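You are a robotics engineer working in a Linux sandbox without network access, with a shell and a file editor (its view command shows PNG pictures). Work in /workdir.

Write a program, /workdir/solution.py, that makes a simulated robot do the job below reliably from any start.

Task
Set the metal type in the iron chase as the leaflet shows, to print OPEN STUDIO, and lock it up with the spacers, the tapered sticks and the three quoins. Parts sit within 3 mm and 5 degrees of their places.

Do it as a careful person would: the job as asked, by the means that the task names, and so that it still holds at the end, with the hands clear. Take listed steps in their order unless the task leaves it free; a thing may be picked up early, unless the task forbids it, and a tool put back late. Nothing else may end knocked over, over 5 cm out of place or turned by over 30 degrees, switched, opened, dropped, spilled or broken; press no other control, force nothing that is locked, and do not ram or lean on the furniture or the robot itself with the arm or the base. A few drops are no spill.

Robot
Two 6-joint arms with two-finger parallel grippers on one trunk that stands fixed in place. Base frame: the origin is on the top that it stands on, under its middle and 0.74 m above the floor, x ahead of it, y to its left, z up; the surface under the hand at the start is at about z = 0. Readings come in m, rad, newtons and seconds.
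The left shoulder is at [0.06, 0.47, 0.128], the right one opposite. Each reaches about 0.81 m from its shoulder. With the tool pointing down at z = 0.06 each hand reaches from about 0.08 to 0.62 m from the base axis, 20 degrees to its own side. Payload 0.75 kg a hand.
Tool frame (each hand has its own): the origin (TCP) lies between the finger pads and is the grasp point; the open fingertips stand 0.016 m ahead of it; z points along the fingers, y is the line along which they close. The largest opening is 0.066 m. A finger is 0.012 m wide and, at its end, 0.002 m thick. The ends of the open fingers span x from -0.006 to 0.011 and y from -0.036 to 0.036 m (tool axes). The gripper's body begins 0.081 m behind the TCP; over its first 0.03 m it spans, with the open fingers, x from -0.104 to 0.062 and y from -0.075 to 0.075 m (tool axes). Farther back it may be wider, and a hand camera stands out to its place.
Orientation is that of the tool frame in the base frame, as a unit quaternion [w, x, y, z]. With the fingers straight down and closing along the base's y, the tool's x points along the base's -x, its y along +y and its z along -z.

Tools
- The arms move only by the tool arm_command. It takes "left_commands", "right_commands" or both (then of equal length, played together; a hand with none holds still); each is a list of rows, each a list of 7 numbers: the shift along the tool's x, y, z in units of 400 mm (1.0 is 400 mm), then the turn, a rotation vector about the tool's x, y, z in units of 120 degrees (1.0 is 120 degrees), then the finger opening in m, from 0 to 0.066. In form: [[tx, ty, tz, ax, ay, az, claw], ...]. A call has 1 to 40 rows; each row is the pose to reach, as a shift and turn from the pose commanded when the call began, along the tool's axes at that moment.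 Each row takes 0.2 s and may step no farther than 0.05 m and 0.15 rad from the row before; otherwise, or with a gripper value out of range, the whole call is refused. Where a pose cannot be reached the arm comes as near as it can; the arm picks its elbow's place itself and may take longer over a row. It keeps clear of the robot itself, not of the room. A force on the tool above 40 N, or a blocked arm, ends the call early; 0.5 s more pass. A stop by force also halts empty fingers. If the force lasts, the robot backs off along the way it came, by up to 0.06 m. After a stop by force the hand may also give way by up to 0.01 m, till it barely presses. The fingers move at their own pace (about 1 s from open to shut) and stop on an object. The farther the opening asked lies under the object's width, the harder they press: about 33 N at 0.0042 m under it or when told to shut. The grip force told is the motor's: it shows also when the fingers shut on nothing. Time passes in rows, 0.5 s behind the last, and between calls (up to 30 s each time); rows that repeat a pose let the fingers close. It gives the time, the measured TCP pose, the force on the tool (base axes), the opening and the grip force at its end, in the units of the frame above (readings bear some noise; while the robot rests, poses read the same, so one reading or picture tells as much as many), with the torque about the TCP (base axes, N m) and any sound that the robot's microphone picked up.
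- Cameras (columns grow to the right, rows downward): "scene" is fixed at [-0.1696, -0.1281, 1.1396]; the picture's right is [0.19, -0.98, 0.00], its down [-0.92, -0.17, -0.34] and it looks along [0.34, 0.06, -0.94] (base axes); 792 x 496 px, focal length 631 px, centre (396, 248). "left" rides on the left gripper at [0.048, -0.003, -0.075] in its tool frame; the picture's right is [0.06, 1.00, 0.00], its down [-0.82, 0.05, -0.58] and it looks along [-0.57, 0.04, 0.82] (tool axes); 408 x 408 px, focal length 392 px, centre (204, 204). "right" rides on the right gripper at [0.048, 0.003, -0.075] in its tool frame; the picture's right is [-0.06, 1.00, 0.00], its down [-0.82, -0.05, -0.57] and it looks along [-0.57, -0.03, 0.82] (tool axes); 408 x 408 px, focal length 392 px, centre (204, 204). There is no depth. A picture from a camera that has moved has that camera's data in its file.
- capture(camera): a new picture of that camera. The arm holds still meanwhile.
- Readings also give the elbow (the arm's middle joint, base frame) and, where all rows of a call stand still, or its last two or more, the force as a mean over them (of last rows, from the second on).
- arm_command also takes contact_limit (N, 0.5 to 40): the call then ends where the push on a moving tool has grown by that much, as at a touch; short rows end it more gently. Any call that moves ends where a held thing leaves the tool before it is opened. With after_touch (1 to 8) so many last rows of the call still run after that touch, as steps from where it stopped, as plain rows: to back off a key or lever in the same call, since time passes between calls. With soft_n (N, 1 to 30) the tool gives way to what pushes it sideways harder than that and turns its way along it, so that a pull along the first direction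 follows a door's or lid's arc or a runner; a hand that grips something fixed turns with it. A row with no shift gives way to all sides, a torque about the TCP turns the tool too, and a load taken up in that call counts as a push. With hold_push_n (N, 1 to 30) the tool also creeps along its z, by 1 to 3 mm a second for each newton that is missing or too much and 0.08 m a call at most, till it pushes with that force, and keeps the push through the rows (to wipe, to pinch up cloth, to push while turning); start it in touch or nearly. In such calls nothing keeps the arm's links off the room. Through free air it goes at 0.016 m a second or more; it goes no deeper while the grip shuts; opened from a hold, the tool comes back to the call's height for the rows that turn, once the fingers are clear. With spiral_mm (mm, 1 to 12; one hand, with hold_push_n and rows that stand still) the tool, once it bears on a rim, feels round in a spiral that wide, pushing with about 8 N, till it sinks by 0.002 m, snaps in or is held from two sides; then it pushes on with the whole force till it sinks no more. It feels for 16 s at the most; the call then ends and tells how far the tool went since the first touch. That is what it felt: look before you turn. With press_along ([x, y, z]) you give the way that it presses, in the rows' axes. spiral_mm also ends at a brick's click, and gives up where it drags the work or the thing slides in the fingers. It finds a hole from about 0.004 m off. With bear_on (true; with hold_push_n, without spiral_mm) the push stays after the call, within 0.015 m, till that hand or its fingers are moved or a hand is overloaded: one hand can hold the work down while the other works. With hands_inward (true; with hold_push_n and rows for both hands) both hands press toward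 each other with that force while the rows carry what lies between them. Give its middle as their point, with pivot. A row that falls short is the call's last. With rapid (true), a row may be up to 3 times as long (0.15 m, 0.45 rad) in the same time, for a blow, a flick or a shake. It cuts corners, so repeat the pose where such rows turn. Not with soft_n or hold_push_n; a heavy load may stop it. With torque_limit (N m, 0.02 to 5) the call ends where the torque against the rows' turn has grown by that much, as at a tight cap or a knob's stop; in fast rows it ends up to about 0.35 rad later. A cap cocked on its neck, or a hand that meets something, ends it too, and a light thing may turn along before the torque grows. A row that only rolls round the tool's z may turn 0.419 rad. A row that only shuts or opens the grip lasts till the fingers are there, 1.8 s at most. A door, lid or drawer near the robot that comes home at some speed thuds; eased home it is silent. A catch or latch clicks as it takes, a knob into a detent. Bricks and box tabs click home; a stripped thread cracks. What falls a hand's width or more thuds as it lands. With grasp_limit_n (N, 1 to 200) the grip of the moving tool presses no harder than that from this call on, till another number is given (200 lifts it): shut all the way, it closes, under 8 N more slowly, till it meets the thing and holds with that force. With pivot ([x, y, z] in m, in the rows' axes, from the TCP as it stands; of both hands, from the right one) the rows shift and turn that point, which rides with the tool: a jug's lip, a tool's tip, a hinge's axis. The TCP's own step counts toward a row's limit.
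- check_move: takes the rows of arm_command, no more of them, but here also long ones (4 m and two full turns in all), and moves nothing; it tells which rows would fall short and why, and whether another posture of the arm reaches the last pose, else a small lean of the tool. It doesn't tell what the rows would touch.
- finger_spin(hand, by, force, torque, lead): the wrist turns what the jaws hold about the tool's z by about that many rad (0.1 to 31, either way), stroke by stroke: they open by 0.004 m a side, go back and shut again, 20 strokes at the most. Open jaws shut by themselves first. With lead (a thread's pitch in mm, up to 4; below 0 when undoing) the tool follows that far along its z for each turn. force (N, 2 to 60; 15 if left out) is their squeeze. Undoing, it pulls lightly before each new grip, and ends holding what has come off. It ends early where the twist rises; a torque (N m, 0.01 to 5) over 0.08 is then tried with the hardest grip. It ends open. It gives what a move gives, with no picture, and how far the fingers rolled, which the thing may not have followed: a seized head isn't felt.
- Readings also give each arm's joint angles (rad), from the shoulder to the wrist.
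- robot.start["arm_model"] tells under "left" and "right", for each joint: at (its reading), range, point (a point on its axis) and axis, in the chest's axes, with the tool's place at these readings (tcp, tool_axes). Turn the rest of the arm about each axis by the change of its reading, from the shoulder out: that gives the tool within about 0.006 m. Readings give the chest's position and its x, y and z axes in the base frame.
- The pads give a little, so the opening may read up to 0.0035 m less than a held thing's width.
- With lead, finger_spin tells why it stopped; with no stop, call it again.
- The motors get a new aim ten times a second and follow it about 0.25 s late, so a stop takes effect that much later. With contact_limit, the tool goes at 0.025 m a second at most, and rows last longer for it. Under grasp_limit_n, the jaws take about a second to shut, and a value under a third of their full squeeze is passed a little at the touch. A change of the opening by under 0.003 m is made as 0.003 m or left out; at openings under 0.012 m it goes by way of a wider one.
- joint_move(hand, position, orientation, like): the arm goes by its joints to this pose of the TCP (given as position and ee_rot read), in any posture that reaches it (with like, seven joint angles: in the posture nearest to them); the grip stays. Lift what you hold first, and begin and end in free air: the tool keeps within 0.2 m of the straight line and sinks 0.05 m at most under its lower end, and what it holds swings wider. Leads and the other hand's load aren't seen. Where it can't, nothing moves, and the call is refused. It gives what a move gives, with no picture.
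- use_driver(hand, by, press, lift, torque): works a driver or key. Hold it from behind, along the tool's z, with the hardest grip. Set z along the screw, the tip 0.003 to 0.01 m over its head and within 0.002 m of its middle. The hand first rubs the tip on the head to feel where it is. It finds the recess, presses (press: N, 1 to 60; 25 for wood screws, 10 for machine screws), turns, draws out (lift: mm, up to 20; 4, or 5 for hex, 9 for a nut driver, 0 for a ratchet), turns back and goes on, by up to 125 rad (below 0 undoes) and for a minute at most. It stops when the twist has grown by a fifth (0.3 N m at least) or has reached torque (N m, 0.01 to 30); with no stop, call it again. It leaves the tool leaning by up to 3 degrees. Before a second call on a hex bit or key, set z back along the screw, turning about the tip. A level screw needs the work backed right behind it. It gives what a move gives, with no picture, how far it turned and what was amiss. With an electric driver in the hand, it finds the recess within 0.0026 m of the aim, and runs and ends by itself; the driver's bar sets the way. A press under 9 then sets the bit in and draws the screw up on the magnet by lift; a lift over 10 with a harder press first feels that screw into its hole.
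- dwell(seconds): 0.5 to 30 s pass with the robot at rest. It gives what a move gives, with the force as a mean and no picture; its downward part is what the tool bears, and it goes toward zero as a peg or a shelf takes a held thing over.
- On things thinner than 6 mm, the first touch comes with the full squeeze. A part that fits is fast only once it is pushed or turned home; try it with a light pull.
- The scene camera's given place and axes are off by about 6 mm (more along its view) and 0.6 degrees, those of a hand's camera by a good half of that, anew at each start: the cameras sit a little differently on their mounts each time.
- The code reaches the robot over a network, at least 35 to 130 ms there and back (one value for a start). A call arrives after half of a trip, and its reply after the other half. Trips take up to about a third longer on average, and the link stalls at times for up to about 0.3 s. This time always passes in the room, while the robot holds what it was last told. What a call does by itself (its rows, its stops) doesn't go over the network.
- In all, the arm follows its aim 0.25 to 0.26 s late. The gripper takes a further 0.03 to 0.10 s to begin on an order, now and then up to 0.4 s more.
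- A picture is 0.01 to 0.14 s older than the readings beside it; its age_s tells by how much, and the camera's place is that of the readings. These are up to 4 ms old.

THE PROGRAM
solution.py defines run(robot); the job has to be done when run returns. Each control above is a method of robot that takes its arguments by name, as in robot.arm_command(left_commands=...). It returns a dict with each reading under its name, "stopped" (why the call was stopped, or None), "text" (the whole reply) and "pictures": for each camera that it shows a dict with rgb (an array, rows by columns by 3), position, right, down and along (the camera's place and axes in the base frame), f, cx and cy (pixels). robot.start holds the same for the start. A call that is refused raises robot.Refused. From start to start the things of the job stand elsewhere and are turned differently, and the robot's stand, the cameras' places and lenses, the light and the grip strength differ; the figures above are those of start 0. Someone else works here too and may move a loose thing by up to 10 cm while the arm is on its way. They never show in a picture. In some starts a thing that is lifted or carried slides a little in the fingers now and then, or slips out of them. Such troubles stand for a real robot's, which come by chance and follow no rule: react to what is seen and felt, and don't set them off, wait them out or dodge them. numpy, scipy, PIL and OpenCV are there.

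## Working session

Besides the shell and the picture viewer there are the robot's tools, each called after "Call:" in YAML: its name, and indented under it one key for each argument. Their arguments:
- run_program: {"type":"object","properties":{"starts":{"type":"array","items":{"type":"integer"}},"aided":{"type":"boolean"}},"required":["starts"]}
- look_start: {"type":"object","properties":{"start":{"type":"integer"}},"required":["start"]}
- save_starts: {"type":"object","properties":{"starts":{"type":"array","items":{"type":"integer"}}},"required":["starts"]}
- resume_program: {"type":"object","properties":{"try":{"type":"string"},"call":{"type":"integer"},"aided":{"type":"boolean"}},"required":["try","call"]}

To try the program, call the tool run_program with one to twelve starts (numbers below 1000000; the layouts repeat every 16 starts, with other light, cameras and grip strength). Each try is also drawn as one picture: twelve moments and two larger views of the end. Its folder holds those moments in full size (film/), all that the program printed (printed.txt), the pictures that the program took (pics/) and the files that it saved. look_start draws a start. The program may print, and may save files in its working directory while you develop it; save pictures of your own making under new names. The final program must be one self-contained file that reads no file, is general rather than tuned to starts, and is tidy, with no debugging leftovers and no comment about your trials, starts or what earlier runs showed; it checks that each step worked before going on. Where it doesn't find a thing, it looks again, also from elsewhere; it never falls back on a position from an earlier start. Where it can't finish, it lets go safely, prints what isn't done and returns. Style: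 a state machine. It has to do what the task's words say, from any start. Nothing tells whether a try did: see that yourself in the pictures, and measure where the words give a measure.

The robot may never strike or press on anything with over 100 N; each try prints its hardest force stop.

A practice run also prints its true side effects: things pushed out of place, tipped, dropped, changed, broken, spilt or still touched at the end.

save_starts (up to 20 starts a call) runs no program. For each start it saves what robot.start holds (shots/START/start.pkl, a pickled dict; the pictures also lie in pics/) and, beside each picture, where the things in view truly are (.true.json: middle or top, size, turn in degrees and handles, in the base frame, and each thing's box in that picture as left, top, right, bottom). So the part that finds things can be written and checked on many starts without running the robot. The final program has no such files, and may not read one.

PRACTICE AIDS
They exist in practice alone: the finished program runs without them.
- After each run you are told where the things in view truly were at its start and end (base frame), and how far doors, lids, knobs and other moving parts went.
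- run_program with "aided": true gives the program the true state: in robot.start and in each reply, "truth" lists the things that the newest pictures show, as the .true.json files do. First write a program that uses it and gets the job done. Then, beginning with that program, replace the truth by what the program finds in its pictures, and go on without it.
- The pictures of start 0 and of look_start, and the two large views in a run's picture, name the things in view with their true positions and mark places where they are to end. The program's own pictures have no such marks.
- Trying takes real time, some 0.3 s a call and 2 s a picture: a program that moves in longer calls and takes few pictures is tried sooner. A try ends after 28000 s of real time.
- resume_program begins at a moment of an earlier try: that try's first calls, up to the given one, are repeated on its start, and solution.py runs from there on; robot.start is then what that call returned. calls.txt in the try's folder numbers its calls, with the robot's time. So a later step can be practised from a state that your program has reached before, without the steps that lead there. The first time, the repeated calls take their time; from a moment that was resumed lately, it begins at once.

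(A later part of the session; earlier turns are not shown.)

```bash
cd /workdir && cat src/10_base.py src/30_grip.py src/50_shapes.py src/55_room.py
```

```text
"""Sets the type for OPEN STUDIO in the iron chase and locks it up with sticks and quoins.

The job is a state machine (class Job). The arms first survey the table and calibrate themselves
on its grain. Each part is then found, picked, put down beside its place, pushed home and
measured, in the order of the leaflet. Lengths are in metres and angles in radians.
"""

import itertools
from dataclasses import dataclass, field, replace
from functools import cached_property

import cv2
import numpy as np
from scipy.ndimage import maximum_filter1d
from scipy.spatial import ConvexHull
from scipy.spatial.transform import Rotation

MM = 0.001
DEG = np.pi / 180


class Trouble(Exception):
    """A step could not be done as it was planned."""


# ---------------------------------------------------------------------------------------------
# Poses: 4 x 4 matrices, single or stacked
# ---------------------------------------------------------------------------------------------

def turn(axis, angle):
    """The pose that turns about the x (0), y (1) or z (2) axis."""
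    angle = np.asarray(angle, float)
    pose = np.zeros(angle.shape + (4, 4))
    a, b = (axis + 1) % 3, (axis + 2) % 3
    pose[..., axis, axis] = pose[..., 3, 3] = 1
    pose[..., a, a] = pose[..., b, b] = np.cos(angle)
    pose[..., b, a] = np.sin(angle)
    pose[..., a, b] = -np.sin(angle)
    return pose


def shift(x=0.0, y=0.0, z=0.0):
    x, y, z = np.broadcast_arrays(x, y, z)
    pose = turn(2, np.zeros(x.shape))
    pose[..., :3, 3] = np.stack([x, y, z], -1)
    return pose


def level(x, y, yaw, z=0.0):
    return shift(x, y, z) @ turn(2, yaw)


def screw(twist):
    """The pose given by a shift (first three numbers) and a rotation vector (last three)."""
    twist = np.asarray(twist, float)
    pose = shift(twist[..., 0], twist[..., 1], twist[..., 2])
    pose[..., :3, :3] = Rotation.from_rotvec(twist[..., 3:]).as_matrix()
    return pose


def unscrew(pose):
    return np.concatenate([pose[..., :3, 3], Rotation.from_matrix(pose[..., :3, :3]).as_rotvec()], -1)


def inverse(pose):
    back = np.zeros_like(pose)
    back[..., :3, :3] = np.swapaxes(pose[..., :3, :3], -1, -2)
    back[..., :3, 3] = -np.einsum('...ij,...j->...i', back[..., :3, :3], pose[..., :3, 3])
    back[..., 3, 3] = 1
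    return back


def carry(pose, points):
    """Points (n x 3) moved by a pose, or by each of a stack of poses."""
    return points @ np.swapaxes(pose[..., :3, :3], -1, -2) + pose[..., None, :3, 3]


def yaw_of(pose):
    return np.arctan2(pose[..., 1, 0], pose[..., 0, 0])


def wrap(angle):
    return (angle + np.pi) % (2 * np.pi) - np.pi


def norm(vectors):
    return np.linalg.norm(vectors, axis=-1)


def unit(vector):
    return vector / norm(vector)


def frame(y, z):
    """The turn that has this y axis, and its z axis as near as can be to this one."""
    x = unit(np.cross(y, z))
    pose = np.eye(4)
    pose[:3, :3] = np.c_[x, unit(y), np.cross(x, unit(y))]
    return pose


def flattened(pose):
    """The level pose with the same place and yaw."""
    return level(*pose[:2, 3], yaw_of(pose), pose[2, 3])


def grid(*axes):
    """Every combination of the given values, one to a row."""
    return np.stack(np.meshgrid(*axes, indexing='ij'), -1).reshape(-1, len(axes))


def span(reach, step):
    """Values from -reach to reach."""
    count = int(round(reach / step))
    return np.arange(-count, count + 1) * step


UP = np.array([0.0, 0.0, 1.0])
DOWN = turn(1, np.pi)
HALF_TURN = turn(2, np.pi)


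def tool_pose(x, y, z, yaw, pitch=0.0, roll=0.0):
    """A tool that points down, turned by yaw and leaning by pitch and roll."""
    return level(x, y, yaw, z) @ turn(1, pitch) @ turn(0, roll) @ DOWN


# ---------------------------------------------------------------------------------------------
# The gripper's shape, in the tool frame
# ---------------------------------------------------------------------------------------------

WIDE_OPEN, PAD_GIVE = 0.066, 0.4 * MM
FINGERTIPS = shift(3.6 * MM, 0, 16 * MM)
# Fingertips at this height pass over all the parts.
FREE_HEIGHT = 0.05
# Cuts through a finger: height over its tip, its x from and to, its y (beyond the tip's inner face) from and to.
FINGER_CUTS = np.array([[0, -1.4, 8.6, 0, 1.6], [48, -19.2, 17.7, 5, 23.2], [53, -21, 28, 5.5, 26],
                        [74, -28, 31, 7.5, 27]]) * MM
# Balls that hold the hand: x, y, z, radius.
BODY_BALLS = np.array([
    [0, 0, -0.095, 0.04], [0.012, 0.058, -0.095, 0.027], [-0.012, 0.058, -0.095, 0.027],
    [0.012, -0.058, -0.095, 0.027], [-0.012, -0.058, -0.095, 0.027], [0.052, 0, -0.08, 0.016],
    [-0.088, 0, -0.125, 0.036], [-0.05, 0, -0.14, 0.025], [0, 0, -0.15, 0.04], [0, 0, -0.2, 0.045]])
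HAND_BALLS = np.r_[BODY_BALLS, [[0, 0.04, -0.05, 0.028], [0, -0.04, -0.05, 0.028],
                                [0.002, 0.034, -0.005, 0.014], [0.002, -0.034, -0.005, 0.014]]]
NO_LOAD = np.zeros((0, 4))


def finger_corners(side, opening):
    """The four corners of each cut through a finger (cuts x 4 x 3)."""
    return np.array([[(x, side * (opening / 2 + y), FINGERTIPS[2, 3] - height)
                      for x, y in ((x0, y0), (x1, y0), (x1, y1), (x0, y1))] for height, x0, x1, y0, y1 in FINGER_CUTS])


def finger_points(opening):
    """Points all over the lower parts of both fingers."""
    points = []
    for side in (-1, 1):
        tip, root = finger_corners(side, opening)[:2]
        cuts = tip + (root - tip) * np.r_[np.linspace(0, 0.56, 19), 0.65, 0.75, 0.87, 1][:, None, None]
        points += [cuts, (cuts + np.roll(cuts, 1, 1)) / 2]
    return np.concatenate(points).reshape(-1, 3)


def finger_solids(opening):
    """The lower parts of both fingers, each as its bounding planes."""
    return np.array([ConvexHull(finger_corners(side, opening)[:2].reshape(-1, 3)).equations for side in (-1, 1)])


def raised(tool, height=FREE_HEIGHT, up=UP):
    """A tool pose moved up till the fingertips are at this height."""
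    return shift(*np.multiply.outer(up / up[2], np.maximum(0, height - (tool @ FINGERTIPS)[..., 2, 3]))) @ tool


# ---------------------------------------------------------------------------------------------
# Shapes. A solid is six planes (outward normal and offset), so that solids stack into one array
# ---------------------------------------------------------------------------------------------

def outward(outline):
    """The unit normals of an outline's sides, to the right of the way round it."""
    sides = np.roll(outline, -1, 0) - outline
    return np.c_[sides[:, 1], -sides[:, 0]] / norm(sides)[:, None]


def prism(outline, bottom, top):
    normals = outward(outline)
    return np.r_[np.c_[normals, np.zeros(4), -(normals * outline).sum(1)], [[0, 0, 1, -top], [0, 0, -1, bottom]]]


def rectangle(x, y, length, width):
    return np.array([(x, y), (x + length, y), (x + length, y + width), (x, y + width)], float)


NO_SOLIDS = np.zeros((0, 6, 4))


def plane_gaps(points, solids):
    return np.tensordot(points, solids[..., :3], (-1, -1)) + solids[..., 3]


def gap_to(points, solids):
    """About how far each point lies outside the nearest solid; below zero inside one."""
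    return plane_gaps(points, solids).max(-1).min(-1, initial=1.0)


def hidden(points, eye, solids):
    """Which points a solid hides from the eye."""
    near, far = plane_gaps(points, solids) + 0.2 * MM, plane_gaps(eye, solids) + 0.2 * MM
    crossing = near / np.where(near == far, -1e-9, near - far)
    entry = np.where(far < near, crossing, 0).max(-1)
    leaving = np.where(far >= near, crossing, 1).min(-1)
    return (entry < leaving).any(-1)


def cut_up(outline, longest):
    """An outline's sides in pieces (n x 2 x 2), and each piece's outward normal."""
    pieces, normals = [], []
    for start, end, normal in zip(outline, np.roll(outline, -1, 0), outward(outline)):
        stops = np.linspace(start, end, int(norm(end - start) / longest) + 2)
        pieces += zip(stops, stops[1:])
        normals += [normal] * (len(stops) - 1)
    return np.array(pieces), np.array(normals)


def at_height(points, height):
    return np.concatenate([points, np.zeros_like(points[..., :1]) + height], -1)


@dataclass
class Wire:
    """What pictures can show of a thing: its edges in pieces, and the solids that hide them.

    A piece of a raised mark has a light side. It shows at the mark's foot where that side faces
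    the eye, and else at the mark's top.
    """
    solids: np.ndarray
    feet: np.ndarray
    tops: np.ndarray
    light_sides: np.ndarray
    weights: np.ndarray

    @property
    def on_mark(self):
        return self.light_sides.any(1)

    def pieces(self, eye):
        facing = ((eye - self.feet[:, 0]) * self.light_sides).sum(-1) > 0
        return np.where(facing[:, None, None], self.feet, self.tops)

    def moved(self, pose):
        return Wire(self.solids @ inverse(pose), carry(pose, self.feet), carry(pose, self.tops),
                    self.light_sides @ pose[:3, :3].T, self.weights)


def joined(wires):
    return Wire(*map(np.concatenate, zip(*[vars(wire).values() for wire in wires])))


def box_wire(outline, bottom, top):
    """The edges of a box. A short side weighs nearly as much as a long one."""
    flat, normals = cut_up(outline, 5 * MM + norm(outline).max() / 10)
    weights = (3 / (normals @ normals.T > 0.99).sum(1)) ** 0.7
    uprights = np.stack([at_height(outline, bottom + MM), at_height(outline, top - MM)], 1)
    pieces = np.concatenate([at_height(flat, bottom), at_height(flat, top), uprights])
    return Wire(NO_SOLIDS, pieces, pieces, np.zeros((len(pieces), 3)), np.r_[0.7 * weights, 1.3 * weights, np.ones(4)])


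def mark_wire(outline, foot, top):
    flat, normals = cut_up(outline, 8 * MM)
    return Wire(NO_SOLIDS, at_height(flat, foot), at_height(flat, top), at_height(normals, 0), np.ones(len(flat)))


def centroid(outline):
    following = np.roll(outline, -1, 0)
    areas = outline[:, 0] * following[:, 1] - outline[:, 1] * following[:, 0]
    return areas @ (outline + following) / (3 * areas.sum())


class Shape:
    """A box with a four-sided outline, perhaps hollow, perhaps with a mark on its top."""

    TOP, BOTTOM = 4, 5
    OPPOSITE_FACES = [(0, 2), (1, 3), (4, 5)]
    # The corners of each face. Corners 0 to 3 are the lower ones.
    FACES = np.array([(0, 1, 5, 4), (1, 2, 6, 5), (2, 3, 7, 6), (3, 0, 4, 7), (4, 5, 6, 7), (0, 1, 2, 3)])

    def __init__(self, outline, height, marks=(), relief=0.0, hollow=None, floor=0.0):
        self.outline, self.height, self.marks, self.relief = outline, height, marks, relief
        self.radius = norm(outline).max()
        self.box = prism(outline, 0, height)
        self.corners = np.r_[at_height(outline, 0), at_height(outline, height)]
        self.middle = np.r_[centroid(outline), height / 2]
        self.size = np.ptp(self.corners, axis=0)
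        self.rims, solids = [outline], [self.box]
        wires = [box_wire(outline, 0, height)] + [mark_wire(mark, height, height + relief) for mark in marks]
        if hollow is not None:
            self.rims.append(hollow)
            wires.append(box_wire(hollow, floor, height))
            solids = [prism(outline, 0, floor)] + [
                prism(np.array([outline[k - 1], outline[k], hollow[k], hollow[k - 1]]), 0, height) for k in range(4)]
        self.wire = replace(joined(wires), solids=np.array(solids))
        self.rests = np.array([self.rest(face) for face in range(6)])
        # Half turns after which the shape looks much the same.
        flank = int(norm(outline[1] - outline[0]) < norm(outline[2] - outline[1]))
        axes = shift(*self.middle) @ frame(self.box[flank, :3] - self.box[flank + 2, :3], UP)
        self.flips = [axes @ turn(axis, np.pi) @ inverse(axes) for axis in ([2] if marks else range(3))]

    def rest(self, face):
        """The shape's pose as it lies on this face at the origin."""
        if face == self.BOTTOM:
            return np.eye(4)
        if face == self.TOP:
            return shift(z=self.height + self.relief) @ DOWN
        tipped = turn(1, np.pi / 2) @ turn(2, -np.arctan2(*self.box[face, 1::-1]))
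        return shift(*-carry(tipped, self.corners[self.FACES[face]]).mean(0)) @ tipped

    def facing(self, pose, way):
        """The face that looks most nearly this way."""
        return int(np.argmax(self.box[:, :3] @ (way @ pose[:3, :3])))

    def ground(self, pose):
        """The frame under the face on which the shape lies."""
        return pose @ inverse(self.rests[self.facing(pose, -UP)])

    def face_points(self, face):
        """Points spread over a face, off its middle."""
        corners = self.corners[self.FACES[face]]
        a, b, c, d = np.roll(corners, int(norm(corners[1] - corners[0]) < norm(corners[2] - corners[1])), 0)
        along, across = grid([0.15, 0.38, 0.62, 0.85], [0.2, 0.8]).T[..., None]
        return (1 - across) * (a + (b - a) * along) + across * (d + (c - d) * along)

    def rim(self, spacing, height):
        """Points round the outline at this height."""
        return at_height(cut_up(self.outline, spacing)[0][:, 0], height)

    def spine(self, count):
        """Points along the middle of the shape, from end to end."""
        half = np.diag(self.size / 2)[np.argmax(self.size)]
        return self.corners.mean(0) + np.linspace(-half, half, count)


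# ---------------------------------------------------------------------------------------------
# Clearance from the big things, and ways between poses
# ---------------------------------------------------------------------------------------------

def lowest(poses, balls):
    """The height of the lowest point of these balls of the tool frame."""
    return (carry(poses, balls[:, :3])[..., 2] - balls[:, 3]).min(-1)


class Room:
    """The things that stand taller than the parts: the post, the arms' feet and the leaflet."""

    LEAFLET_LEAN = 17 * DEG
    NEXT_BENCH = -0.665
    TALLEST_PART = 0.036

    def __init__(self, arms):
        # Upright cylinders: x, y, radius, top.
        self.cylinders = [(0, 0, 0.05, 0.06), (0, 0, 0.036, 1.0)]
        for arm in arms:
            x, y, _ = arm.kinematics.shoulder
            self.cylinders += [(x, y, 0.106, 0.02), (x, y, 0.072, 0.085), (x, y, 0.058, 0.175), (x - 0.12, y, 0.06, 0.06)]
        # The middle of the leaflet's foot, with x pointing behind it. Till it is found, all the far side is shunned.
        self.leaflet, self.leaflet_found = level(0.475, 0, 0), False

    def set_leaflet(self, pose):
        if pose is not None:
            self.leaflet, self.leaflet_found = pose, True

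    @property
    def solids(self):
        """The leaflet, a tent."""
        half = 0.22 if self.leaflet_found else 0.36
        tent = prism(rectangle(0, -half, 0.25, 2 * half), 0, 0.3)
        tent[3] = tent[3] @ turn(1, -self.LEAFLET_LEAN)
        return tent[None] @ inverse(self.leaflet)

    def body_distance(self, points):
        x, y, z = np.moveaxis(points, -1, 0)
        gaps = []
        for cx, cy, radius, top in self.cylinders:
            out, up = np.hypot(x - cx, y - cy) - radius, z - top
            gaps.append(np.minimum(np.maximum(out, up), 0) + np.hypot(np.maximum(out, 0), np.maximum(up, 0)))
        return np.min(gaps, 0)

    def distance(self, points):
        next_bench = points[..., 1] - self.NEXT_BENCH + np.maximum(0, points[..., 2] - 0.3)
        return np.min([next_bench, gap_to(points, self.solids), self.body_distance(points)], 0)

    def body_clearance(self, poses):
        """The least gap between the hand and the robot's own post and feet."""
        return (self.body_distance(carry(poses, HAND_BALLS[:, :3])) - HAND_BALLS[:, 3]).min(-1)

    def clearance(self, poses, balls=HAND_BALLS):
        """The least gap between the hand (or these balls of the tool frame) and the big things."""
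        return (self.distance(carry(poses, balls[:, :3])) - balls[:, 3]).min(-1)

    def strain(self, arm, poses):
        """How awkward each tool pose is for the arm; infinite where it must not work."""
        joints = arm.kinematics.joints(poses)
        slack = np.minimum(joints - JOINT_LOW - (0, 0, 0.15, 0, 0, 0), JOINT_HIGH - joints).min(-1)
        gap = self.clearance(poses)
        past_post = (-arm.side * joints[..., 0] > 85 * DEG) & (norm(poses[..., :3, 3] - arm.kinematics.shoulder) > 0.45)
        usable = arm.kinematics.reaches(poses) & (slack > 0.04) & (gap > 5 * MM) & ~past_post
        usable &= lowest(poses, BODY_BALLS) > self.TALLEST_PART
        return np.where(usable, 8 * np.maximum(0, 0.25 - slack) + 50 * np.maximum(0, 0.03 - gap), np.inf)

    def way(self, arm, start, goal, load=NO_LOAD):
        """Tool poses, one to a row, from the start to the goal. A load is carried at half the pace."""
        kinematics, balls, pace = arm.kinematics, np.r_[HAND_BALLS, load], 0.55 if len(load) else 1
        first, last = kinematics.polar(start), kinematics.polar(goal)
        ends = self.clearance(np.array([start, goal]), balls)
        floor = min(self.TALLEST_PART, lowest(np.array([start, goal]), balls).min() - 3 * MM)

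        def attempt(by_joints, margin, stops):
            poses = []
            for a, b in zip(stops, stops[1:]):
                change = np.abs(b - a)
                length = np.hypot(change[0] * max(a[1], b[1]), norm(change[1:3]))
                twist = np.hypot(abs(b[0] + b[3] - a[0] - a[3]), norm(change[4:]))
                rows = int(max(length / (0.042 * pace), twist / 0.13)) + 1
                if by_joints:
                    a, b = kinematics.joints(kinematics.from_polar(np.array([a, b])))
                poses.append((kinematics.pose if by_joints else kinematics.from_polar)(np.linspace(a, b, rows + 1)[1:]))
            poses = np.concatenate(poses)
            rows = np.arange(len(poses)) * 0.002 * pace
            needed = np.minimum(margin, np.minimum(ends[0] + rows, ends[1] + rows[::-1]) - 0.001)
            free = (kinematics.reaches(poses[:-1]).all() and (self.clearance(poses, balls) >= needed).all()
                    and lowest(poses, balls).min() > floor)
            return poses if free else None

        height = max(first[2], last[2])
        bearings = np.r_[np.linspace(first[0], last[0], 3), -arm.side * np.array([15, 40, 60]) * DEG]
        places = grid(bearings, [0.24, 0.3, 0.36, 0.42, 0.48], [height, height + 0.05])
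        detours = norm((places - first[:3]) * (0.4, 1, 9)) + norm((places - last[:3]) * (0.4, 1, 9))
        routes = [[first, last]] + [[first, *[np.r_[place, turned] for turned in turns], last]
                                    for place in places[np.argsort(detours)]
                                    for turns in ([(first[3:] + last[3:]) / 2], [first[3:], last[3:]])]
        for manner in itertools.product((False, True), (0.03, 0.012), routes):
            poses = attempt(*manner)
            if poses is not None:
                return poses
        raise Trouble(f'no free way for the {arm.hand} hand')
```

```bash
cd /workdir && cat src/57_search.py src/58_tumbled.py src/60_arm.py
```

```text
# ---------------------------------------------------------------------------------------------
# Searching the table for things that stand upright on it
# ---------------------------------------------------------------------------------------------

TABLE = np.array([(-0.08, -0.62), (0.72, 0.58)])


class Chart:
    """The table from above at one height: the strength of edges in eight directions, and the colour."""

    CELL = 1.5 * MM

    def __init__(self, views, height, area, solids):
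        axes = [np.arange(*ends, self.CELL) for ends in area.T]
        self.points = points = at_height(np.stack(np.meshgrid(*axes, indexing='ij'), -1), height)
        angles = np.arange(8) * np.pi / 8
        sums = np.zeros(points.shape[:2] + (11,), np.float32)
        for view in views:
            low, high = np.maximum(0, (view.eye[:2] + [[-0.33], [0.33]] - area[0]) / self.CELL).astype(int)
            near = points[low[0]:high[0], low[1]:high[1]]
            if not near.size:
                continue
            pixels, away = view.pixels(near), norm(near - view.eye)
            weight = ((view.eye[2] - height) / away) ** 6 / away * (sample(view.room, pixels) > 8)
            weight[weight > 0] *= ~hidden(near[weight > 0], view.eye, solids)
            log = sample(view.log, pixels)
            down, right = (cv2.Sobel(log, -1, dx, dy, scale=0.25) for dx, dy in ((0, 1), (1, 0)))
            tensor = np.stack([down * down, 2 * down * right, right * right], -1).mean(2)
            power = tensor[..., :1] + tensor[..., 2:] + 1e-9
            share = tensor @ np.array([np.cos(angles) ** 2, np.cos(angles) * np.sin(angles), np.sin(angles) ** 2]) / power
            layers = [share ** 4 * power / (power + 0.1 ** 2), sample(view.tint, pixels), np.ones_like(power)]
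            sums[low[0]:high[0], low[1]:high[1]] += np.concatenate(layers, -1) * weight[..., None]
        self.seen = sums[..., 10]
        means = sums / (sums[..., 10:] + 1e-4)
        self.edges = [cv2.dilate((250 * means[..., k]).astype(np.uint16), np.ones((2, 2))) for k in range(8)]
        self.colours = means[..., 8:10]

    def like(self, colour):
        return (250 * likeness(self.colours, colour) * (self.seen > 1e-3)).astype(np.uint16)

    def match(self, edge_probes, colour_probes, yaws, count, taken=NO_SOLIDS):
        """The best places, outside the taken solids, for a pattern of edges and colours: (score, x, y, yaw)."""
        rows, columns = self.seen.shape
        pad = int(max(norm(point) for point, _ in edge_probes + colour_probes) / self.CELL) + 2
        edges = [np.pad(layer, pad) for layer in self.edges]
        colours = {colour: np.pad(self.like(colour), pad) for colour in {colour for _, colour in colour_probes}}

        def mean(probes, yaw):
            total = np.zeros((rows, columns), np.uint16)
            for point, layer in probes:
                row, column = np.rint(turn(2, yaw)[:2, :2] @ point / self.CELL).astype(int) + pad
                total += layer[row:row + rows, column:column + columns]
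            return total * np.float32(1 / (250 * len(probes)))

        best, best_yaw = np.zeros((2, rows, columns), np.float32)
        for yaw in yaws:
            score = mean([(point, edges[round((angle + yaw) / np.pi * 8) % 8]) for point, angle in edge_probes], yaw)
            score *= mean([(point, colours[colour]) for point, colour in colour_probes], yaw)
            best_yaw[score > best] = yaw
            np.maximum(best, score, out=best)
        best[best > 0.2] *= gap_to(self.points[best > 0.2], taken) > 0
        return [(best[cell], *self.points[cell][:2], best_yaw[cell]) for cell in peaks(best, count, 7)]


def peaks(image, count, radius):
    """The highest cells of an image, at least so many cells apart."""
    image, found = image.copy(), []
    for _ in range(count):
        row, column = np.unravel_index(image.argmax(), image.shape)
        found.append((row, column))
        cv2.circle(image, (int(column), int(row)), radius, 0, -1)
    return found


def probes(pieces, normals, count):
    """About so many points on edge pieces, each with the direction across its edge."""
    step = max(1, round(len(pieces) / count))
    return list(zip(pieces.mean(1), np.arctan2(normals[:, 1], normals[:, 0])))[::step]


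def side_probes(outline, per_side):
    """As many probes on each side of an outline, so that a bar's ends count as much as its flanks."""
    shares = (np.arange(per_side) + 1) / (per_side + 1)
    return [(start + (end - start) * share, np.arctan2(normal[1], normal[0]))
            for start, end, normal in zip(outline, np.roll(outline, -1, 0), outward(outline)) for share in shares]


def best_views(shape, pose, views, solids, count):
    """The views that show most of a shape at this pose, from near and from above."""
    points = carry(pose, shape.rim(shape.radius / 3, shape.height))
    merits = []
    for view in views:
        away = norm(points - view.eye)
        seen = (sample(view.room, view.pixels(points)) > 6) & ~hidden(points, view.eye, solids)
        merits.append(seen.mean() * np.mean(seen * (view.eye[2] / away) ** 3 / away))
    return [views[k] for k in np.argsort(merits)[::-1][:count] if merits[k] > 0.25 * max(merits)]


def sightings(part, chart, views, solids, count):
    """Scores and poses of the part wherever the chart shows something like it."""
    shape = part.shape
    if shape.relief:
        edge_probes = side_probes(shape.outline, 4) + [probe for mark in shape.marks
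                                                       for probe in probes(*cut_up(mark, 3 * MM), 36)]
    else:
        edge_probes = [probe for rim in shape.rims for probe in side_probes(rim, 4) + probes(*cut_up(rim, 3 * MM), 20)]
    colour_probes = [(point[:2], part.colour) for point in shape.face_points(Shape.TOP)]
    steps, hollow = int(np.pi * shape.radius / (2.5 * MM)), len(shape.rims) > 1
    yaws = np.arange(steps if part.reversible or hollow else 2 * steps) * np.pi / steps
    found = []
    for score, x, y, yaw in chart.match(edge_probes, colour_probes, yaws, count, solids - (0, 0, 0, 2 * MM)):
        poses = [level(x, y, yaw + flip) for flip in ([0] if part.reversible else [0, np.pi])]
        chosen = best_views(shape, poses[0], views, solids, 8 if hollow else 3)
        if score > 0.25 and chosen:
            fit = max((fit_flat(shape, pose, chosen, solids, 4 * MM) for pose in poses), key=lambda fit: fit.score)
            found.append((fit.score * min(1, 1.4 * colour_match(part, fit.pose, chosen, solids)), fit.pose))
    return found


def search(parts, views, area, solids, spare=3):
    """The poses of those parts that the views show in this area. The solids hide, and hold no part."""
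    charts, seen, poses, fixed = {}, {}, {}, solids
    # A short bar also fits on a long one, so the longer things claim their places first.
    for size in sorted({part.shape.radius // 0.03 for part in parts}, reverse=True):
        candidates = []
        for part in [part for part in parts if part.shape.radius // 0.03 == size]:
            storey = round((part.shape.height + part.shape.relief / 2) / (5.4 * MM))
            if storey not in charts:
                charts[storey] = Chart(views, storey * 5.4 * MM, area, fixed)
            if part.name not in seen:
                count = spare + sum(other.name == part.name for other in parts)
                seen[part.name] = sightings(part, charts[storey], views, solids, count)
            candidates += [(score, part, pose) for score, pose in seen[part.name]]
        for score, part, pose in sorted(candidates, key=lambda candidate: -candidate[0]):
            if part not in poses and score > 0.58 and overlap(part.shape, pose, solids) < 2.5 * MM:
                note('found', part.name, float(score))
                poses[part] = pose
                solids = np.concatenate([solids, part.shape.wire.moved(pose).solids])
    return poses


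def find_leaflet(views):
    """The middle of the leaflet's foot, with x pointing behind it, or None."""
    chart = Chart(views, 2 * MM, np.array([(0.33, -0.6), (0.72, 0.58)]), NO_SOLIDS)
    along = np.linspace(-0.2, 0.2, 21)
    colour_probes = [(np.array([x, y]), colour) for y in along for x, colour in ((7 * MM, GREY), (-7 * MM, (0, 0)))]
    colour_probes += [(np.array([5 * MM, y]), (0, 0)) for y in (-0.24, -0.23, -0.22, 0.22, 0.23, 0.24)]
    score, x, y, yaw = chart.match([(np.array([0, y]), 0) for y in along], colour_probes, span(35, 0.5) * DEG, 1)[0]
    note('leaflet', float(score))
    return level(x, y, yaw) if score > 0.4 else None


def suspects(part, views, area, room, solids):
    """Spots at which the views show a patch of the part's colour that nothing known accounts for."""
    chart = Chart(views, 10 * MM, area, solids)
    free = np.array([(gap_to(row, solids) > 8 * MM) & (room.body_distance(row) > 8 * MM) for row in chart.points])
    like = np.float32(chart.like(part.colour) * free / 250)
    patches = cv2.GaussianBlur(like, (0, 0), 4) - cv2.GaussianBlur(like, (0, 0), 16)
    return [chart.points[cell] for cell in peaks(patches, 5, 45) if patches[cell] > 0.12]


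# ---------------------------------------------------------------------------------------------
# Locating a part that may lie any way up, and on other things
# ---------------------------------------------------------------------------------------------

class Clues:
    """The edges in a picture that the known things do not account for, and the patches of one colour."""

    DIRECTIONS = 8
    # Each edge of a box: its two corners and its two faces.
    EDGES = np.array([edge for k in range(4) for edge in (
        (k, (k + 1) % 4, k, Shape.BOTTOM), (k + 4, (k + 1) % 4 + 4, k, Shape.TOP), (k, k + 4, k, (k - 1) % 4))])
    ALONG = np.linspace(0.1, 0.9, 5, dtype=np.float32)[:, None]

    def __init__(self, view, known, colour):
        self.view = view
        right, down = (cv2.Sobel(view.log, -1, dx, dy, scale=0.25) for dx, dy in ((1, 0), (0, 1)))
        across = np.arctan2((2 * right * down).mean(-1), (right ** 2 - down ** 2).mean(-1)) / 2
        contrast = 1000 * np.sqrt((right ** 2 + down ** 2).mean(-1))
        edges = cv2.Canny(np.int16(contrast * np.cos(across)), np.int16(contrast * np.sin(across)), 55, 110,
                          L2gradient=True)
        pieces = np.concatenate([known.feet, known.tops[known.on_mark]])
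        pieces = pieces[sample(view.room, view.pixels(pieces)).max(1) > 0]
        ends = view.pixels(pieces[~hidden(pieces.mean(1), view.eye, known.solids)])
        known_across = np.arctan2(*(ends[:, 1] - ends[:, 0]).T[::-1]) + np.pi / 2
        self.distances = np.zeros((self.DIRECTIONS,) + edges.shape, np.float32)
        for number, angle in enumerate(np.arange(self.DIRECTIONS) * np.pi / self.DIRECTIONS):
            chosen = np.uint8((edges > 0) & (np.abs(np.sin(across - angle)) < 0.3) & (view.room > 6))
            alike = ends[np.abs(np.sin(known_across - angle)) < 0.5]
            cv2.polylines(chosen, list(alike.round().astype(np.int32)), False, 0, 3)
            self.distances[number] = cv2.distanceTransform(1 - chosen, cv2.DIST_L2, 3)
        self.like = np.float32((likeness(view.tint, colour) - 0.6) * (view.room > 4))
        self.open = view.room > 6

    def cells(self, pixels):
        limits = np.array(self.open.shape[::-1]) - 1
        columns, rows = np.moveaxis(np.clip(pixels + 0.5, 0, limits).astype(np.int32), -1, 0)
        return rows, columns

    def score(self, shape, poses, tolerance):
        """How well the shape's box at each pose agrees with the clues, within so many pixels."""
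        corners = self.view.pixels(carry(poses, shape.corners)).astype(np.float32)
        facing = plane_gaps(carry(inverse(poses), self.view.eye[None])[:, 0], shape.box) > 0
        starts, sides = corners[:, self.EDGES[:, 0]], corners[:, self.EDGES[:, 1]] - corners[:, self.EDGES[:, 0]]
        weights = np.array([0, 1, 0.7])[facing[:, self.EDGES[:, 2:]].sum(-1)] * np.sqrt(norm(sides))
        across = np.rint(np.arctan2(sides[..., 1], sides[..., 0]) / np.pi * self.DIRECTIONS + self.DIRECTIONS / 2)
        rows, columns = self.cells(starts[:, :, None] + sides[:, :, None] * self.ALONG)
        distances = self.distances[across.astype(int)[..., None] % self.DIRECTIONS, rows, columns]
        support = ((1 / (1 + (distances / tolerance) ** 2) - 0.3) * self.open[rows, columns]).mean(-1)
        inside = np.r_[0.6 * shape.corners + 0.4 * shape.middle, shape.spine(5)[1:-1]]
        colour = self.like[self.cells(self.view.pixels(carry(poses, inside)))].mean(-1)
        return (support * weights).sum(-1) / weights.sum(-1) + 0.4 * colour


class Swarm:
    """Guesses at a part's pose that climb toward better agreement with the clues."""

    CUBE_TURNS = screw(np.c_[np.zeros((24, 3)), Rotation.create_group('O').as_rotvec()])

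    def __init__(self, shape, clues, spot, count=60000):
        self.shape, self.clues, self.random = shape, clues, np.random.default_rng(0)
        draw = self.random
        x, y = draw.normal(spot[:2], 0.04, (count, 2)).T
        tilts = np.c_[np.zeros((count, 3)), draw.normal(0, 18 * DEG, (count, 2)), np.zeros(count)]
        poses = (screw(tilts * (draw.random((count, 1)) < 0.6)) @ turn(2, draw.uniform(0, 2 * np.pi, count))
                 @ shape.rests[draw.choice(6, count, p=self.rest_chances())])
        heights = draw.choice([0, 0, 0, FLOOR, RIM, FLOOR + 23 * MM], count)
        self.poses = shift(x, y, heights - carry(poses, shape.corners)[..., 2].min(-1)) @ poses

    def rest_chances(self):
        areas = np.array([norm(np.cross(b - a, d - a)) for a, b, _, d in self.shape.corners[Shape.FACES]])
        return areas / areas.sum()

    def scores(self, poses, tolerance):
        chunks = np.array_split(poses, len(poses) // 5000 + 1)
        seen = np.concatenate([np.mean([clues.score(self.shape, chunk, tolerance) for clues in self.clues], 0)
                               for chunk in chunks])
        return seen + 30 * np.minimum(0, carry(poses, self.shape.corners)[..., 2].min(-1) + MM)

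    def about_middle(self, moves):
        return shift(*self.shape.middle) @ moves @ shift(*-self.shape.middle)

    def climb(self, tolerances):
        """One round of small random steps for each tolerance. Each guess keeps its best."""
        size = self.shape.size
        spreads = np.r_[np.where(size > 0.1, 2.5, 1), 2 / np.sqrt(size @ size - size ** 2)] * 0.3 * MM
        for tolerance in tolerances:
            steps = self.random.normal(0, spreads * tolerance, (8 * len(self.poses), 6))
            steps *= self.random.random(steps.shape) < 0.6
            steps[:len(self.poses)] = 0
            trials = np.tile(self.poses, (8, 1, 1)) @ self.about_middle(screw(steps))
            best = self.scores(trials, tolerance).reshape(8, -1).argmax(0)
            self.poses = trials[best * len(best) + np.arange(len(best))]

    def keep(self, count, tolerance, apart=0.0):
        """Keeps the best guesses, of which no two have all their corners within so much of each other."""
        poses, kept = self.poses[np.argsort(-self.scores(self.poses, tolerance))][:4 * count + 400], []
        while len(poses) and len(kept) < count:
            kept.append(poses[0])
            poses = poses[norm(carry(poses - poses[0], self.shape.corners)).max(-1) > apart]
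        self.poses = np.array(kept)

    def settle(self):
        """The likeliest poses, with every way up that the box allows."""
        self.keep(400, 9)
        self.climb(np.geomspace(12, 4, 14))
        self.keep(80, 4, 3 * MM)
        self.climb(np.geomspace(6, 2, 20))
        self.keep(4, 2, 8 * MM)
        self.poses = (self.poses[:, None] @ self.about_middle(self.CUBE_TURNS)).reshape(-1, 4, 4)
        self.climb(np.geomspace(7, 1.5, 36))
        self.keep(12, 1.5, 6 * MM)
        return self.poses


def locate(part, spot, views, known, solids):
    """The best fit of a part near a spot, or None. The known things are given as one wire."""
    shape, fits = part.shape, []
    for pose in Swarm(shape, [Clues(view, known, part.colour) for view in views], spot).settle():
        fit = fit_wire(shape.wire, pose, views, solids, np.zeros(6), np.r_[[3 * MM] * 3, [8 * DEG] * 3])
        ground = shape.ground(fit.pose)
        for height in (0, FLOOR):
            lying = shift(z=height - ground[2, 3]) @ flattened(ground) @ inverse(ground) @ fit.pose
            if norm(carry(lying - fit.pose, shape.corners)).max() < 3 * MM:
                fit = fit_flat(shape, lying, views, solids, 1.5 * MM)
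        if overlap(shape, fit.pose, solids) < 3.5 * MM:
            fits.append(fit)
    fit = max(fits, key=lambda fit: fit.evidence, default=None)
    note('locate', part.name, [(shape.facing(f.pose, -UP), round(f.evidence), round(f.score, 2)) for f in sorted(fits, key=lambda f: -f.evidence)[:6]])
    if fit and fit.score > 0.6 and fit.shown > 12 and colour_match(part, fit.pose, views, solids) > 0.4:
        return fit
    return None


# ---------------------------------------------------------------------------------------------
# Moving an arm
# ---------------------------------------------------------------------------------------------

class Arm:
    """Moves one arm to true poses, allowing for its calibration, its sag and its joints' friction."""

    IDLE_FRICTION = np.array([2.4, 1.3, 2.2, 2.8, 2.8, 3.3]) * 1e-3

    def __init__(self, robot, hand):
        self.robot, self.hand = robot, hand
        self.side = 1 if hand == 'left' else -1
        start, shot = robot.start, robot.start['pictures'][hand]
        self.lens = Lens(shot)
        shoulder = np.add(start['arm_model'][hand]['point'][1], (0, 0, start['chest position'][2]))
        self.kinematics = Kinematics(shoulder, inverse(self.read_pose(start)) @ camera_pose(shot))
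        self.wood = None
        self.opening = WIDE_OPEN
        self.take(start)
        self.lose_aim()

    def read_pose(self, reply):
        w, x, y, z = reply[f'{self.hand}_ee_rot']
        pose = shift(*reply[f'{self.hand}_position'])
        pose[:3, :3] = Rotation.from_quat([x, y, z, w]).as_matrix()
        return pose

    def take(self, reply):
        self.read = self.read_pose(reply)
        self.joints = self.kinematics.read_joints(self.read)
        self.width = reply[f'{self.hand}_width']
        self.force = np.array(reply[f'{self.hand}_ft_force'])

    def lose_aim(self):
        """Notes that the commanded pose is known only roughly, as after a stop."""
        self.aim, self.wanted, self.aim_known = self.read, self.joints, False
        self.heading, self.bias = np.zeros((2, 6))

    def fix_aim(self):
        """Makes the commanded pose known exactly, by commanding it outright. Only in free air."""
        x, y, z, w = Rotation.from_matrix(self.aim[:3, :3]).as_quat()
        try:
            self.take(self.robot.joint_move(hand=self.hand, position=self.aim[:3, 3].tolist(),
                                            orientation=[float(part) for part in (w, x, y, z)]))
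            self.aim_known = True
        except self.robot.Refused:
            pass

    @property
    def pose(self):
        return self.kinematics.pose(self.joints)

    @property
    def goal(self):
        return self.kinematics.pose(self.wanted)

    @property
    def miss(self):
        """From where the fingertips are to where they should be."""
        return (self.goal @ FINGERTIPS - self.pose @ FINGERTIPS)[:3, 3]

    def aim_for(self, joints):
        """The pose to command so that the joints, moving as they last did, come to rest here."""
        upper, fore = np.sin(joints[1] + UPPER_ARM_BEND), np.sin(joints[1] + joints[2])
        sag = np.array([0, 0.0142 * upper + 0.0111 * fore, 0.0081 * fore, 0, 0, 0])
        return self.kinematics.read_pose(joints - sag + self.heading * (self.IDLE_FRICTION + 0.65 * np.abs(sag)) + self.bias)

    def follow(self, poses, opening=None, **options):
        """Runs the tool through true poses, one to a row. Gives why it stopped, or None."""
        rows = self.kinematics.joints(np.array(poses))
        if np.isnan(rows).any():
            raise Trouble('a pose is out of reach')
        aims = []
        for joints in rows:
            self.heading = np.clip(self.heading + (joints - self.wanted) / 0.002, -1, 1)
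            self.wanted = joints
            aims.append(self.aim_for(joints))
        return self.send(aims, opening, **options)

    def glide(self, goal, step=0.012, **options):
        """Moves along a straight line, and eases in."""
        start = self.goal
        change = unscrew(inverse(start) @ goal)
        rows = int(max(norm(change[:3]) / step, norm(change[3:]) / 0.08)) + 1
        shares = np.r_[np.arange(1, rows) / rows, 1 - 0.25 / rows, 1]
        return self.follow(start @ screw(np.outer(shares, change)), **options)

    def correct(self):
        """Shifts the aim against what the joints still miss."""
        errors = np.clip(self.wanted - self.joints, -0.015, 0.015)
        self.bias += errors * np.where(errors * self.heading > 0, 0.7, 0.35)
        self.heading = np.where(np.abs(errors) > 0.003, np.sign(errors), self.heading)
        self.send([self.aim_for(self.wanted)])

    def trim(self, sideways=1.0 * MM, upright=3.0 * MM):
        """Corrects the aim till the fingertips are this near to their goal."""
        for _ in range(4):
            if norm(self.miss[:2]) > sideways or abs(self.miss[2]) > upright:
                self.correct()

    def descend(self, goal):
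        """Lowers the tool to a goal. False if it meets something on the way."""
        if self.glide(goal, contact_limit=35):
            return False
        # Friction too can hold the tool up, but with less force than a contact shows.
        for _ in range(2):
            if self.miss[2] < -3.5 * MM and self.force[2] < 11:
                self.correct()
        return self.miss[2] > -5.5 * MM

    def rise(self, height=FREE_HEIGHT):
        """Lifts the fingertips to this height: straight up or, at full stretch, a little toward the shoulder."""
        top = raised(self.goal, height)
        inward = unit(self.kinematics.shoulder[:2] - top[:2, 3])
        goals = shift(*np.outer(inward, [0, 4 * MM, 10 * MM, 20 * MM])) @ top
        stopped = self.glide(goals[np.argmax(self.kinematics.reaches(goals))])
        if stopped:
            raise Trouble(f'the {self.hand} hand was stopped as it rose: {stopped}')

    def holds(self, width):
        """Whether the shut fingers are about this far apart."""
        return abs(self.width + PAD_GIVE - width) < 3.5 * MM

    def grip(self, opening):
        self.send([self.aim], opening)

    def send(self, aims, opening=None, **options):
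        """Sends commanded poses in as many calls as it takes. Gives why it stopped, or None."""
        self.opening = self.opening if opening is None else opening
        rows = []
        for last, aim in zip([self.aim] + aims, aims):
            step = unscrew(inverse(last) @ aim)
            parts = int(max(norm(step[:3]) / 0.049, norm(step[3:]) / 0.148)) + 1
            rows += [last @ screw(step * part / parts) for part in range(1, parts + 1)]
        while rows:
            steps = unscrew(inverse(self.aim) @ np.array(rows[:40]))
            far = np.flatnonzero((norm(steps[:, :3]) > 0.39) | (norm(steps[:, 3:]) > 2.05))
            steps = steps[:far[0]] if len(far) else steps
            reply = self.robot.arm_command(**self.commands(steps, self.opening), **options)
            self.take(reply)
            stopped = reply['stopped'] or next((reply[name] for name in reply if 'out of reach' in name), None)
            if stopped:
                self.lose_aim()
                return stopped
            self.aim, rows = rows[len(steps) - 1], rows[len(steps):]
        return None

    def commands(self, steps, opening):
        rows = np.c_[steps[:, :3] / 0.4, steps[:, 3:] / (120 * DEG), np.full(len(steps), opening)]
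        return {f'{self.hand}_commands': rows.round(9).tolist()}

    def may_follow(self, poses, opening):
        """Whether the robot would let the tool run through these true poses."""
        aims = self.kinematics.read_pose(self.kinematics.joints(poses))
        steps = unscrew(inverse(self.aim) @ aims[::-(len(aims) // 40 + 1)][::-1])
        for last, step in zip(steps, steps[1:]):
            long_way = step[3:] * (1 - 2 * np.pi / max(norm(step[3:]), 1e-9))
            if norm(long_way - last[3:]) < norm(step[3:] - last[3:]):
                step[3:] = long_way
        return 'short' not in self.robot.check_move(**self.commands(steps, opening))['text']

    def look(self):
        return View(self, self.robot.capture(camera=self.hand)['pictures'][self.hand])
```

```bash
cd /workdir && cat src/70_bench.py
```

```text
# ---------------------------------------------------------------------------------------------
# The bench: what is known of the things on it, and how the arms get about and look at them
# ---------------------------------------------------------------------------------------------

TABLE_CELLS = at_height(grid(np.arange(-0.04, 0.67, 0.02), np.arange(-0.6, 0.57, 0.02)), 0.01)
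# Heights, yaws and pitches of the survey's pictures: varied, so that they calibrate the arm well.
SURVEY_STANCES = [(0.21, 0, -10), (0.21, 50, 10), (0.2, 100, -15), (0.15, 145, 15), (0.21, 90, 15), (0.21, 30, -20),
                  (0.21, -20, 10), (0.2, -70, -15), (0.21, -110, 10), (0.15, -145, -10), (0.21, -60, -5),
                  (0.21, 0, -15), (0.11, 20, 20), (0.1, -10, -10)]


def coverage(arm, tools, points, border=22, steepness=40 * DEG):
    """Which of the points the hand's camera shows well from each of these tool poses."""
    cameras = tools @ arm.kinematics.mount
    pixels = arm.lens.pixels(carry(inverse(cameras), points))
    sight = cameras[..., None, :3, 3] - points
    steep = sight[..., 2] > np.cos(steepness) * norm(sight)
    return steep & (sample(arm.lens.room(arm.kinematics.mount, WIDE_OPEN), pixels) > border)


class Bench:
    def __init__(self, robot):
        self.arms = [Arm(robot, 'left'), Arm(robot, 'right')]
        self.room = Room(self.arms)
        self.chase, self.parts = make_chase(), make_parts()
        self.set_parts = []
        self.parked = set()
        self.surveyed = False

    # What is known

    @property
    def lost(self):
        return [thing for thing in [self.chase] + self.parts if thing.lost]

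    def known(self, *but):
        return [thing for thing in [self.chase] + self.parts
                if not thing.lost and thing not in but and not (self.chase.lost and self.in_chase(thing))]

    def solids(self, *but):
        return np.concatenate([self.room.solids] + [thing.solids for thing in self.known(*but)])

    def in_chase(self, part):
        """Whether a part stands upright on the chase's floor."""
        pose = inverse(self.chase.pose) @ part.pose
        return (np.abs(pose[:2, 3]) < BED / 2 * MM).all() and abs(pose[2, 3] - FLOOR) < 2 * MM and pose[2, 2] > 0.99

    def offsets(self, part, pose=None):
        """How far each corner of a part lies from its place, in the chase's axes."""
        pose = inverse(self.chase.pose) @ (part.pose if pose is None else pose)
        return carry(pose - part.place, part.shape.corners[:4])[:, :2]

    def move_chase(self, pose):
        for part in filter(self.in_chase, self.parts):
            part.pose = pose @ inverse(self.chase.pose) @ part.pose
        self.chase.pose, self.chase.lost = pose, False

    def unset(self, part):
        self.set_parts = [other for other in self.set_parts if other is not part]

    # Getting about

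    def other(self, arm):
        return self.arms[arm is self.arms[0]]

    def allows(self, arm, tool, opening):
        """Whether the robot lets a hand come down to this pose. It is asked only close to its own body."""
        if self.room.body_clearance(np.array([tool, raised(tool)])).min() > 0.045:
            return True
        self.park(self.other(arm))
        try:
            return arm.may_follow(np.r_[self.room.way(arm, arm.goal, raised(tool)), [tool]], opening)
        except (Trouble, arm.robot.Refused):
            return False

    def travel(self, arm, goal, opening=None, load=NO_LOAD):
        """Takes a hand through free air, after the other hand has got out of the way."""
        self.park(self.other(arm))
        self.move(arm, goal, opening, load)

    def move(self, arm, goal, opening, load=NO_LOAD):
        self.parked.discard(arm)
        if not arm.aim_known:
            arm.fix_aim()
        arm.bias = np.zeros(6)
        poses = list(self.room.way(arm, arm.goal, goal, load))
        before = poses[-2] if len(poses) > 1 else arm.goal
        easing = before @ screw(unscrew(inverse(before) @ goal) * 0.8)
        stopped = arm.follow(poses[:-1] + [easing, goal, goal], opening)
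        if stopped:
            raise Trouble(f'the {arm.hand} hand was stopped on its way: {stopped}')

    @staticmethod
    def parking(arm):
        return arm.kinematics.from_polar(np.array([-arm.side * 4 * DEG, 0.28, 0.2, 0, 0, 0]))

    def park(self, arm):
        if arm not in self.parked:
            self.move(arm, self.parking(arm), WIDE_OPEN)
            self.parked.add(arm)

    def look_from(self, arm, tool):
        self.travel(arm, tool, WIDE_OPEN)
        return arm.look()

    # Looking over the table

    def outlook(self, arm, worth, heights, yaws, pitches):
        """The tool pose that shows most of the table's cells by their worth, or None."""
        polar = grid(-arm.side * np.arange(-12, 110, 5) * DEG, np.arange(0.16, 0.62, 0.03), heights,
                     np.multiply(yaws, DEG), np.multiply(pitches, DEG), [0])
        tools = arm.kinematics.from_polar(polar)
        free = arm.kinematics.reaches(tools) & (self.room.clearance(tools) > 0.035) & (arm.side * tools[:, 1, 3] > -0.06)
        gains = np.concatenate([coverage(arm, chunk, TABLE_CELLS[worth > 0]) @ worth[worth > 0]
                                for chunk in np.array_split(tools[free], free.sum() // 400 + 1)])
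        effort = np.abs(polar[free] - arm.kinematics.polar(arm.goal)) @ (2, 5, 5, 1.5, 1.5, 1.5)
        return tools[free][np.argmax(gains / (12 + effort))] if gains.max(initial=0) > 2 else None

    def survey(self, arm, turned):
        """Pictures of an arm's side of the table, with all the stances turned by so many degrees."""
        away = norm(TABLE_CELLS[:, :2] - arm.kinematics.shoulder[:2])
        worth = 1.0 * ((away < 0.62) & (away > 0.1) & (arm.side * TABLE_CELLS[:, 1] > -0.1))
        worth[self.room.distance(TABLE_CELLS) < 0] *= 0.4
        views = []
        for height, yaw, pitch in SURVEY_STANCES:
            tool = self.outlook(arm, worth + 0.02 * (worth > 0), [height], [yaw + turned], [pitch])
            if tool is not None:
                views.append(self.look_from(arm, tool))
                worth[coverage(arm, tool, TABLE_CELLS)] *= 0.25
        arm.wood = wood_chroma(views) if arm.wood is None else arm.wood
        return views

    def scan(self, wanted):
        """Pictures that together show these cells of the table."""
        worth, views = 1.0 * (wanted & (self.room.distance(TABLE_CELLS) > 0.01)), []
        for arm in sorted(self.arms, key=lambda arm: -arm.side * (worth @ TABLE_CELLS[:, 1])):
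            for _ in range(14):
                tool = self.outlook(arm, worth, [0.16], range(-135, 136, 45), [-30, -10, 15])
                if tool is None:
                    break
                views.append(self.look_from(arm, tool))
                worth[coverage(arm, tool, TABLE_CELLS, 40)] = 0
        return views

    def find(self, views, area):
        """Finds the lost things that stand upright in an area. The chase comes first: its walls look like sticks."""
        if self.chase.lost:
            for pose in search([self.chase], views, area, self.solids(), 6).values():
                self.move_chase(pose)
        if not self.chase.lost:
            wanted = [part for part in self.lost if not part.dropped]
            for part, pose in search(wanted, views, area, self.solids()).items():
                part.lay(pose)

    # Looking closely

    def stance(self, arm, points, lowest_tips, eyes=()):
        """The cost and the tool pose of an arm's best view of some points, from a side other than these eyes'."""
        middle = points.mean(0)
        yaw, pitch, roll, distance, angle = grid(np.arange(-180, 180, 20) * DEG, span(40, 10) * DEG,
                                                 span(25, 25) * DEG if eyes else [0], [0.16, 0.2, 0.24],
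                                                 np.array([17, 24]) * DEG).T
        tools = tool_pose(0, 0, 0, yaw, pitch, roll)
        target = arm.kinematics.mount[:3, 3] + distance[:, None] * np.c_[-np.sin(angle), 0 * angle, np.cos(angle)]
        tools[:, :3, 3] = middle - np.einsum('nij,nj->ni', tools[:, :3, :3], target)
        sight = ((tools @ arm.kinematics.mount)[:, :3, 3] - middle) / distance[:, None]
        effort = np.abs(arm.kinematics.joints(tools) - arm.wanted) @ (1, 1, 1, 0.5, 0.5, 0.5)
        costs = (self.room.strain(arm, tools) + 10 * (1 - coverage(arm, tools, points, 18, 55 * DEG).mean(1))
                 + 12 * (1 - sight[:, 2]) + 6 * distance + np.nan_to_num(effort) / (1 + len(eyes))
                 + sum(8 * np.exp(-(norm(sight - unit(eye - middle)) / 0.45) ** 2) for eye in eyes))
        costs[((tools @ FINGERTIPS)[:, 2, 3] < lowest_tips) | (self.room.body_clearance(tools) < 0.04)] = np.inf
        return costs.min(), tools[costs.argmin()]

    def close_up(self, part, first_choice):
        """A near picture of a part, by this arm if it can take one."""
        points = carry(part.pose, part.shape.rim(part.shape.radius / 3, part.shape.height))
        for arm in (first_choice, self.other(first_choice)):
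            cost, tool = self.stance(arm, points, FREE_HEIGHT)
            if cost < 9:
                return self.look_from(arm, tool)
        raise Trouble(f'the {part.name} cannot be seen from near')

    def look_round(self, spot):
        """Pictures of a spot from three sides."""
        cells = grid(span(0.06, 0.02), span(0.06, 0.02))
        points, views = at_height(spot[:2] + cells[norm(cells) < 0.065], 0.015), []
        for _ in range(3):
            stances = [(*self.stance(arm, points, 0.07, [view.eye for view in views]), arm) for arm in self.arms]
            cost, tool, arm = min(stances, key=lambda stance: stance[0])
            if np.isfinite(cost):
                views.append(self.look_from(arm, tool))
        return views

    # Measuring

    def measure_chase(self, views, near):
        """Fits the chase together with the parts that are set in it, so that it is truest near a point.

        False if the views show that it is not where it should be.
        """
        inside = shift(*-carry(inverse(self.chase.pose), near[None])[0])
        anchor = self.chase.pose @ inverse(inside)
        wires = [self.chase.shape.wire]
        for part in self.set_parts:
            wire = part.shape.wire.moved(part.place)
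            wires.append(replace(wire, weights=wire.weights * wire.on_mark) if part.shape.marks else wire)
        fit = fit_wire(joined(wires).moved(inside), anchor, views, self.solids(self.chase, *self.set_parts),
                       np.array([2.5 * MM, 2.5 * MM, 0, 0, 0, DEG]), np.r_[2 * MM, 2 * MM, 0.6 * MM, np.radians([0.2, 0.2, 0.7])])
        note('chase', fit, anchor)
        if fit.score > 0.5 and fit.shown > 10 and gap_to(near, self.chase.solids) < 0.03:
            self.move_chase(level(*fit.pose[:2, 3], yaw_of(fit.pose), near[2]) @ inside)
        return fit.evidence > -0.5

    def measure(self, part, views, *other_guesses):
        """Fits a part near where it should be. Gives the fit, and how sure it is of the part, from 0 to 1."""
        solids = self.solids(part)

        def best_fit(poses):
            fits = [fit_flat(part.shape, pose, views, solids, reach) for pose in poses for reach in (5 * MM, 1.5 * MM)]
            return max(fits, key=lambda fit: fit.evidence - 3 * max(0, overlap(part.shape, fit.pose, solids) / MM - 1.5))

        fit = best_fit([part.pose, *other_guesses])
        if not part.reversible and part not in self.set_parts:
            flipped = best_fit([fit.pose @ flip for flip in part.shape.flips])
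            note('flip', part.name, round(fit.evidence, 1), round(flipped.evidence, 1), round(fit.score, 2), round(flipped.score, 2))
            if flipped.score > max(0.6, fit.score) and flipped.evidence > fit.evidence + 1.5:
                fit = flipped
        colour = colour_match(part, fit.pose, views, solids)
        note(part.name, fit, part.pose, colour)
        return fit, fit.score * min(1, 0.6 + colour)

    def update(self, part, view, *other_guesses):
        """Brings a part's pose up to date. False if it does not show where it should be."""
        fit, sure = self.measure(part, [view], *other_guesses)
        if sure > 0.5:
            part.pose = fit.pose
        return sure > 0.5

    def review(self, views, spot):
        """Checks the things that the views show well. Those that are gone from where they were are lost."""
        if not self.chase.lost and gap_to(spot, self.chase.solids) < 0.12:
            self.chase.lost = not self.measure_chase(views, spot)
        for part in self.known(self.chase):
            points = carry(part.pose, part.shape.face_points(part.shape.facing(part.pose, UP)))
            showing = [view for view in views if np.mean((sample(view.room, view.pixels(points)) > 6)
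                                                         & ~hidden(points, view.eye, self.solids(part))) > 0.7]
            if showing and norm(points - spot).min() < 0.09:
                fit, sure = self.measure(part, showing)
                stray = norm(self.offsets(part, fit.pose)).max() > 3 * MM
                part.lost = sure < (0.5 if part.dropped and part not in self.set_parts else 0.35)
                if part.lost or (sure > 0.5 and stray):
                    self.unset(part)
                if sure > 0.5 and part not in self.set_parts:
                    part.pose = fit.pose

    def locate_lost(self, views, spot):
        """Finds the lost parts that lie near a spot, any way up. Where two fit the same thing, the better has it."""
        if self.chase.lost:
            return
        known = joined([thing.shape.wire.moved(thing.pose) for thing in self.known()])
        fits = [(part, locate(part, spot, views, known, self.solids())) for part in self.lost]
        for part, fit in sorted([item for item in fits if item[1]], key=lambda item: -item[1].evidence):
            if overlap(part.shape, fit.pose, self.solids()) < 3.5 * MM:
                part.lay(fit.pose)

    def examine(self, spot):
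        """Looks at a spot from all sides, and brings what is known of the things there up to date."""
        spot = at_height(spot[:2], 0.02)
        views = self.look_round(spot)
        if views:
            self.locate_lost(views, spot)
            lost = self.lost
            self.review(views, spot)
            if self.lost != lost:
                self.locate_lost(views, spot)
```

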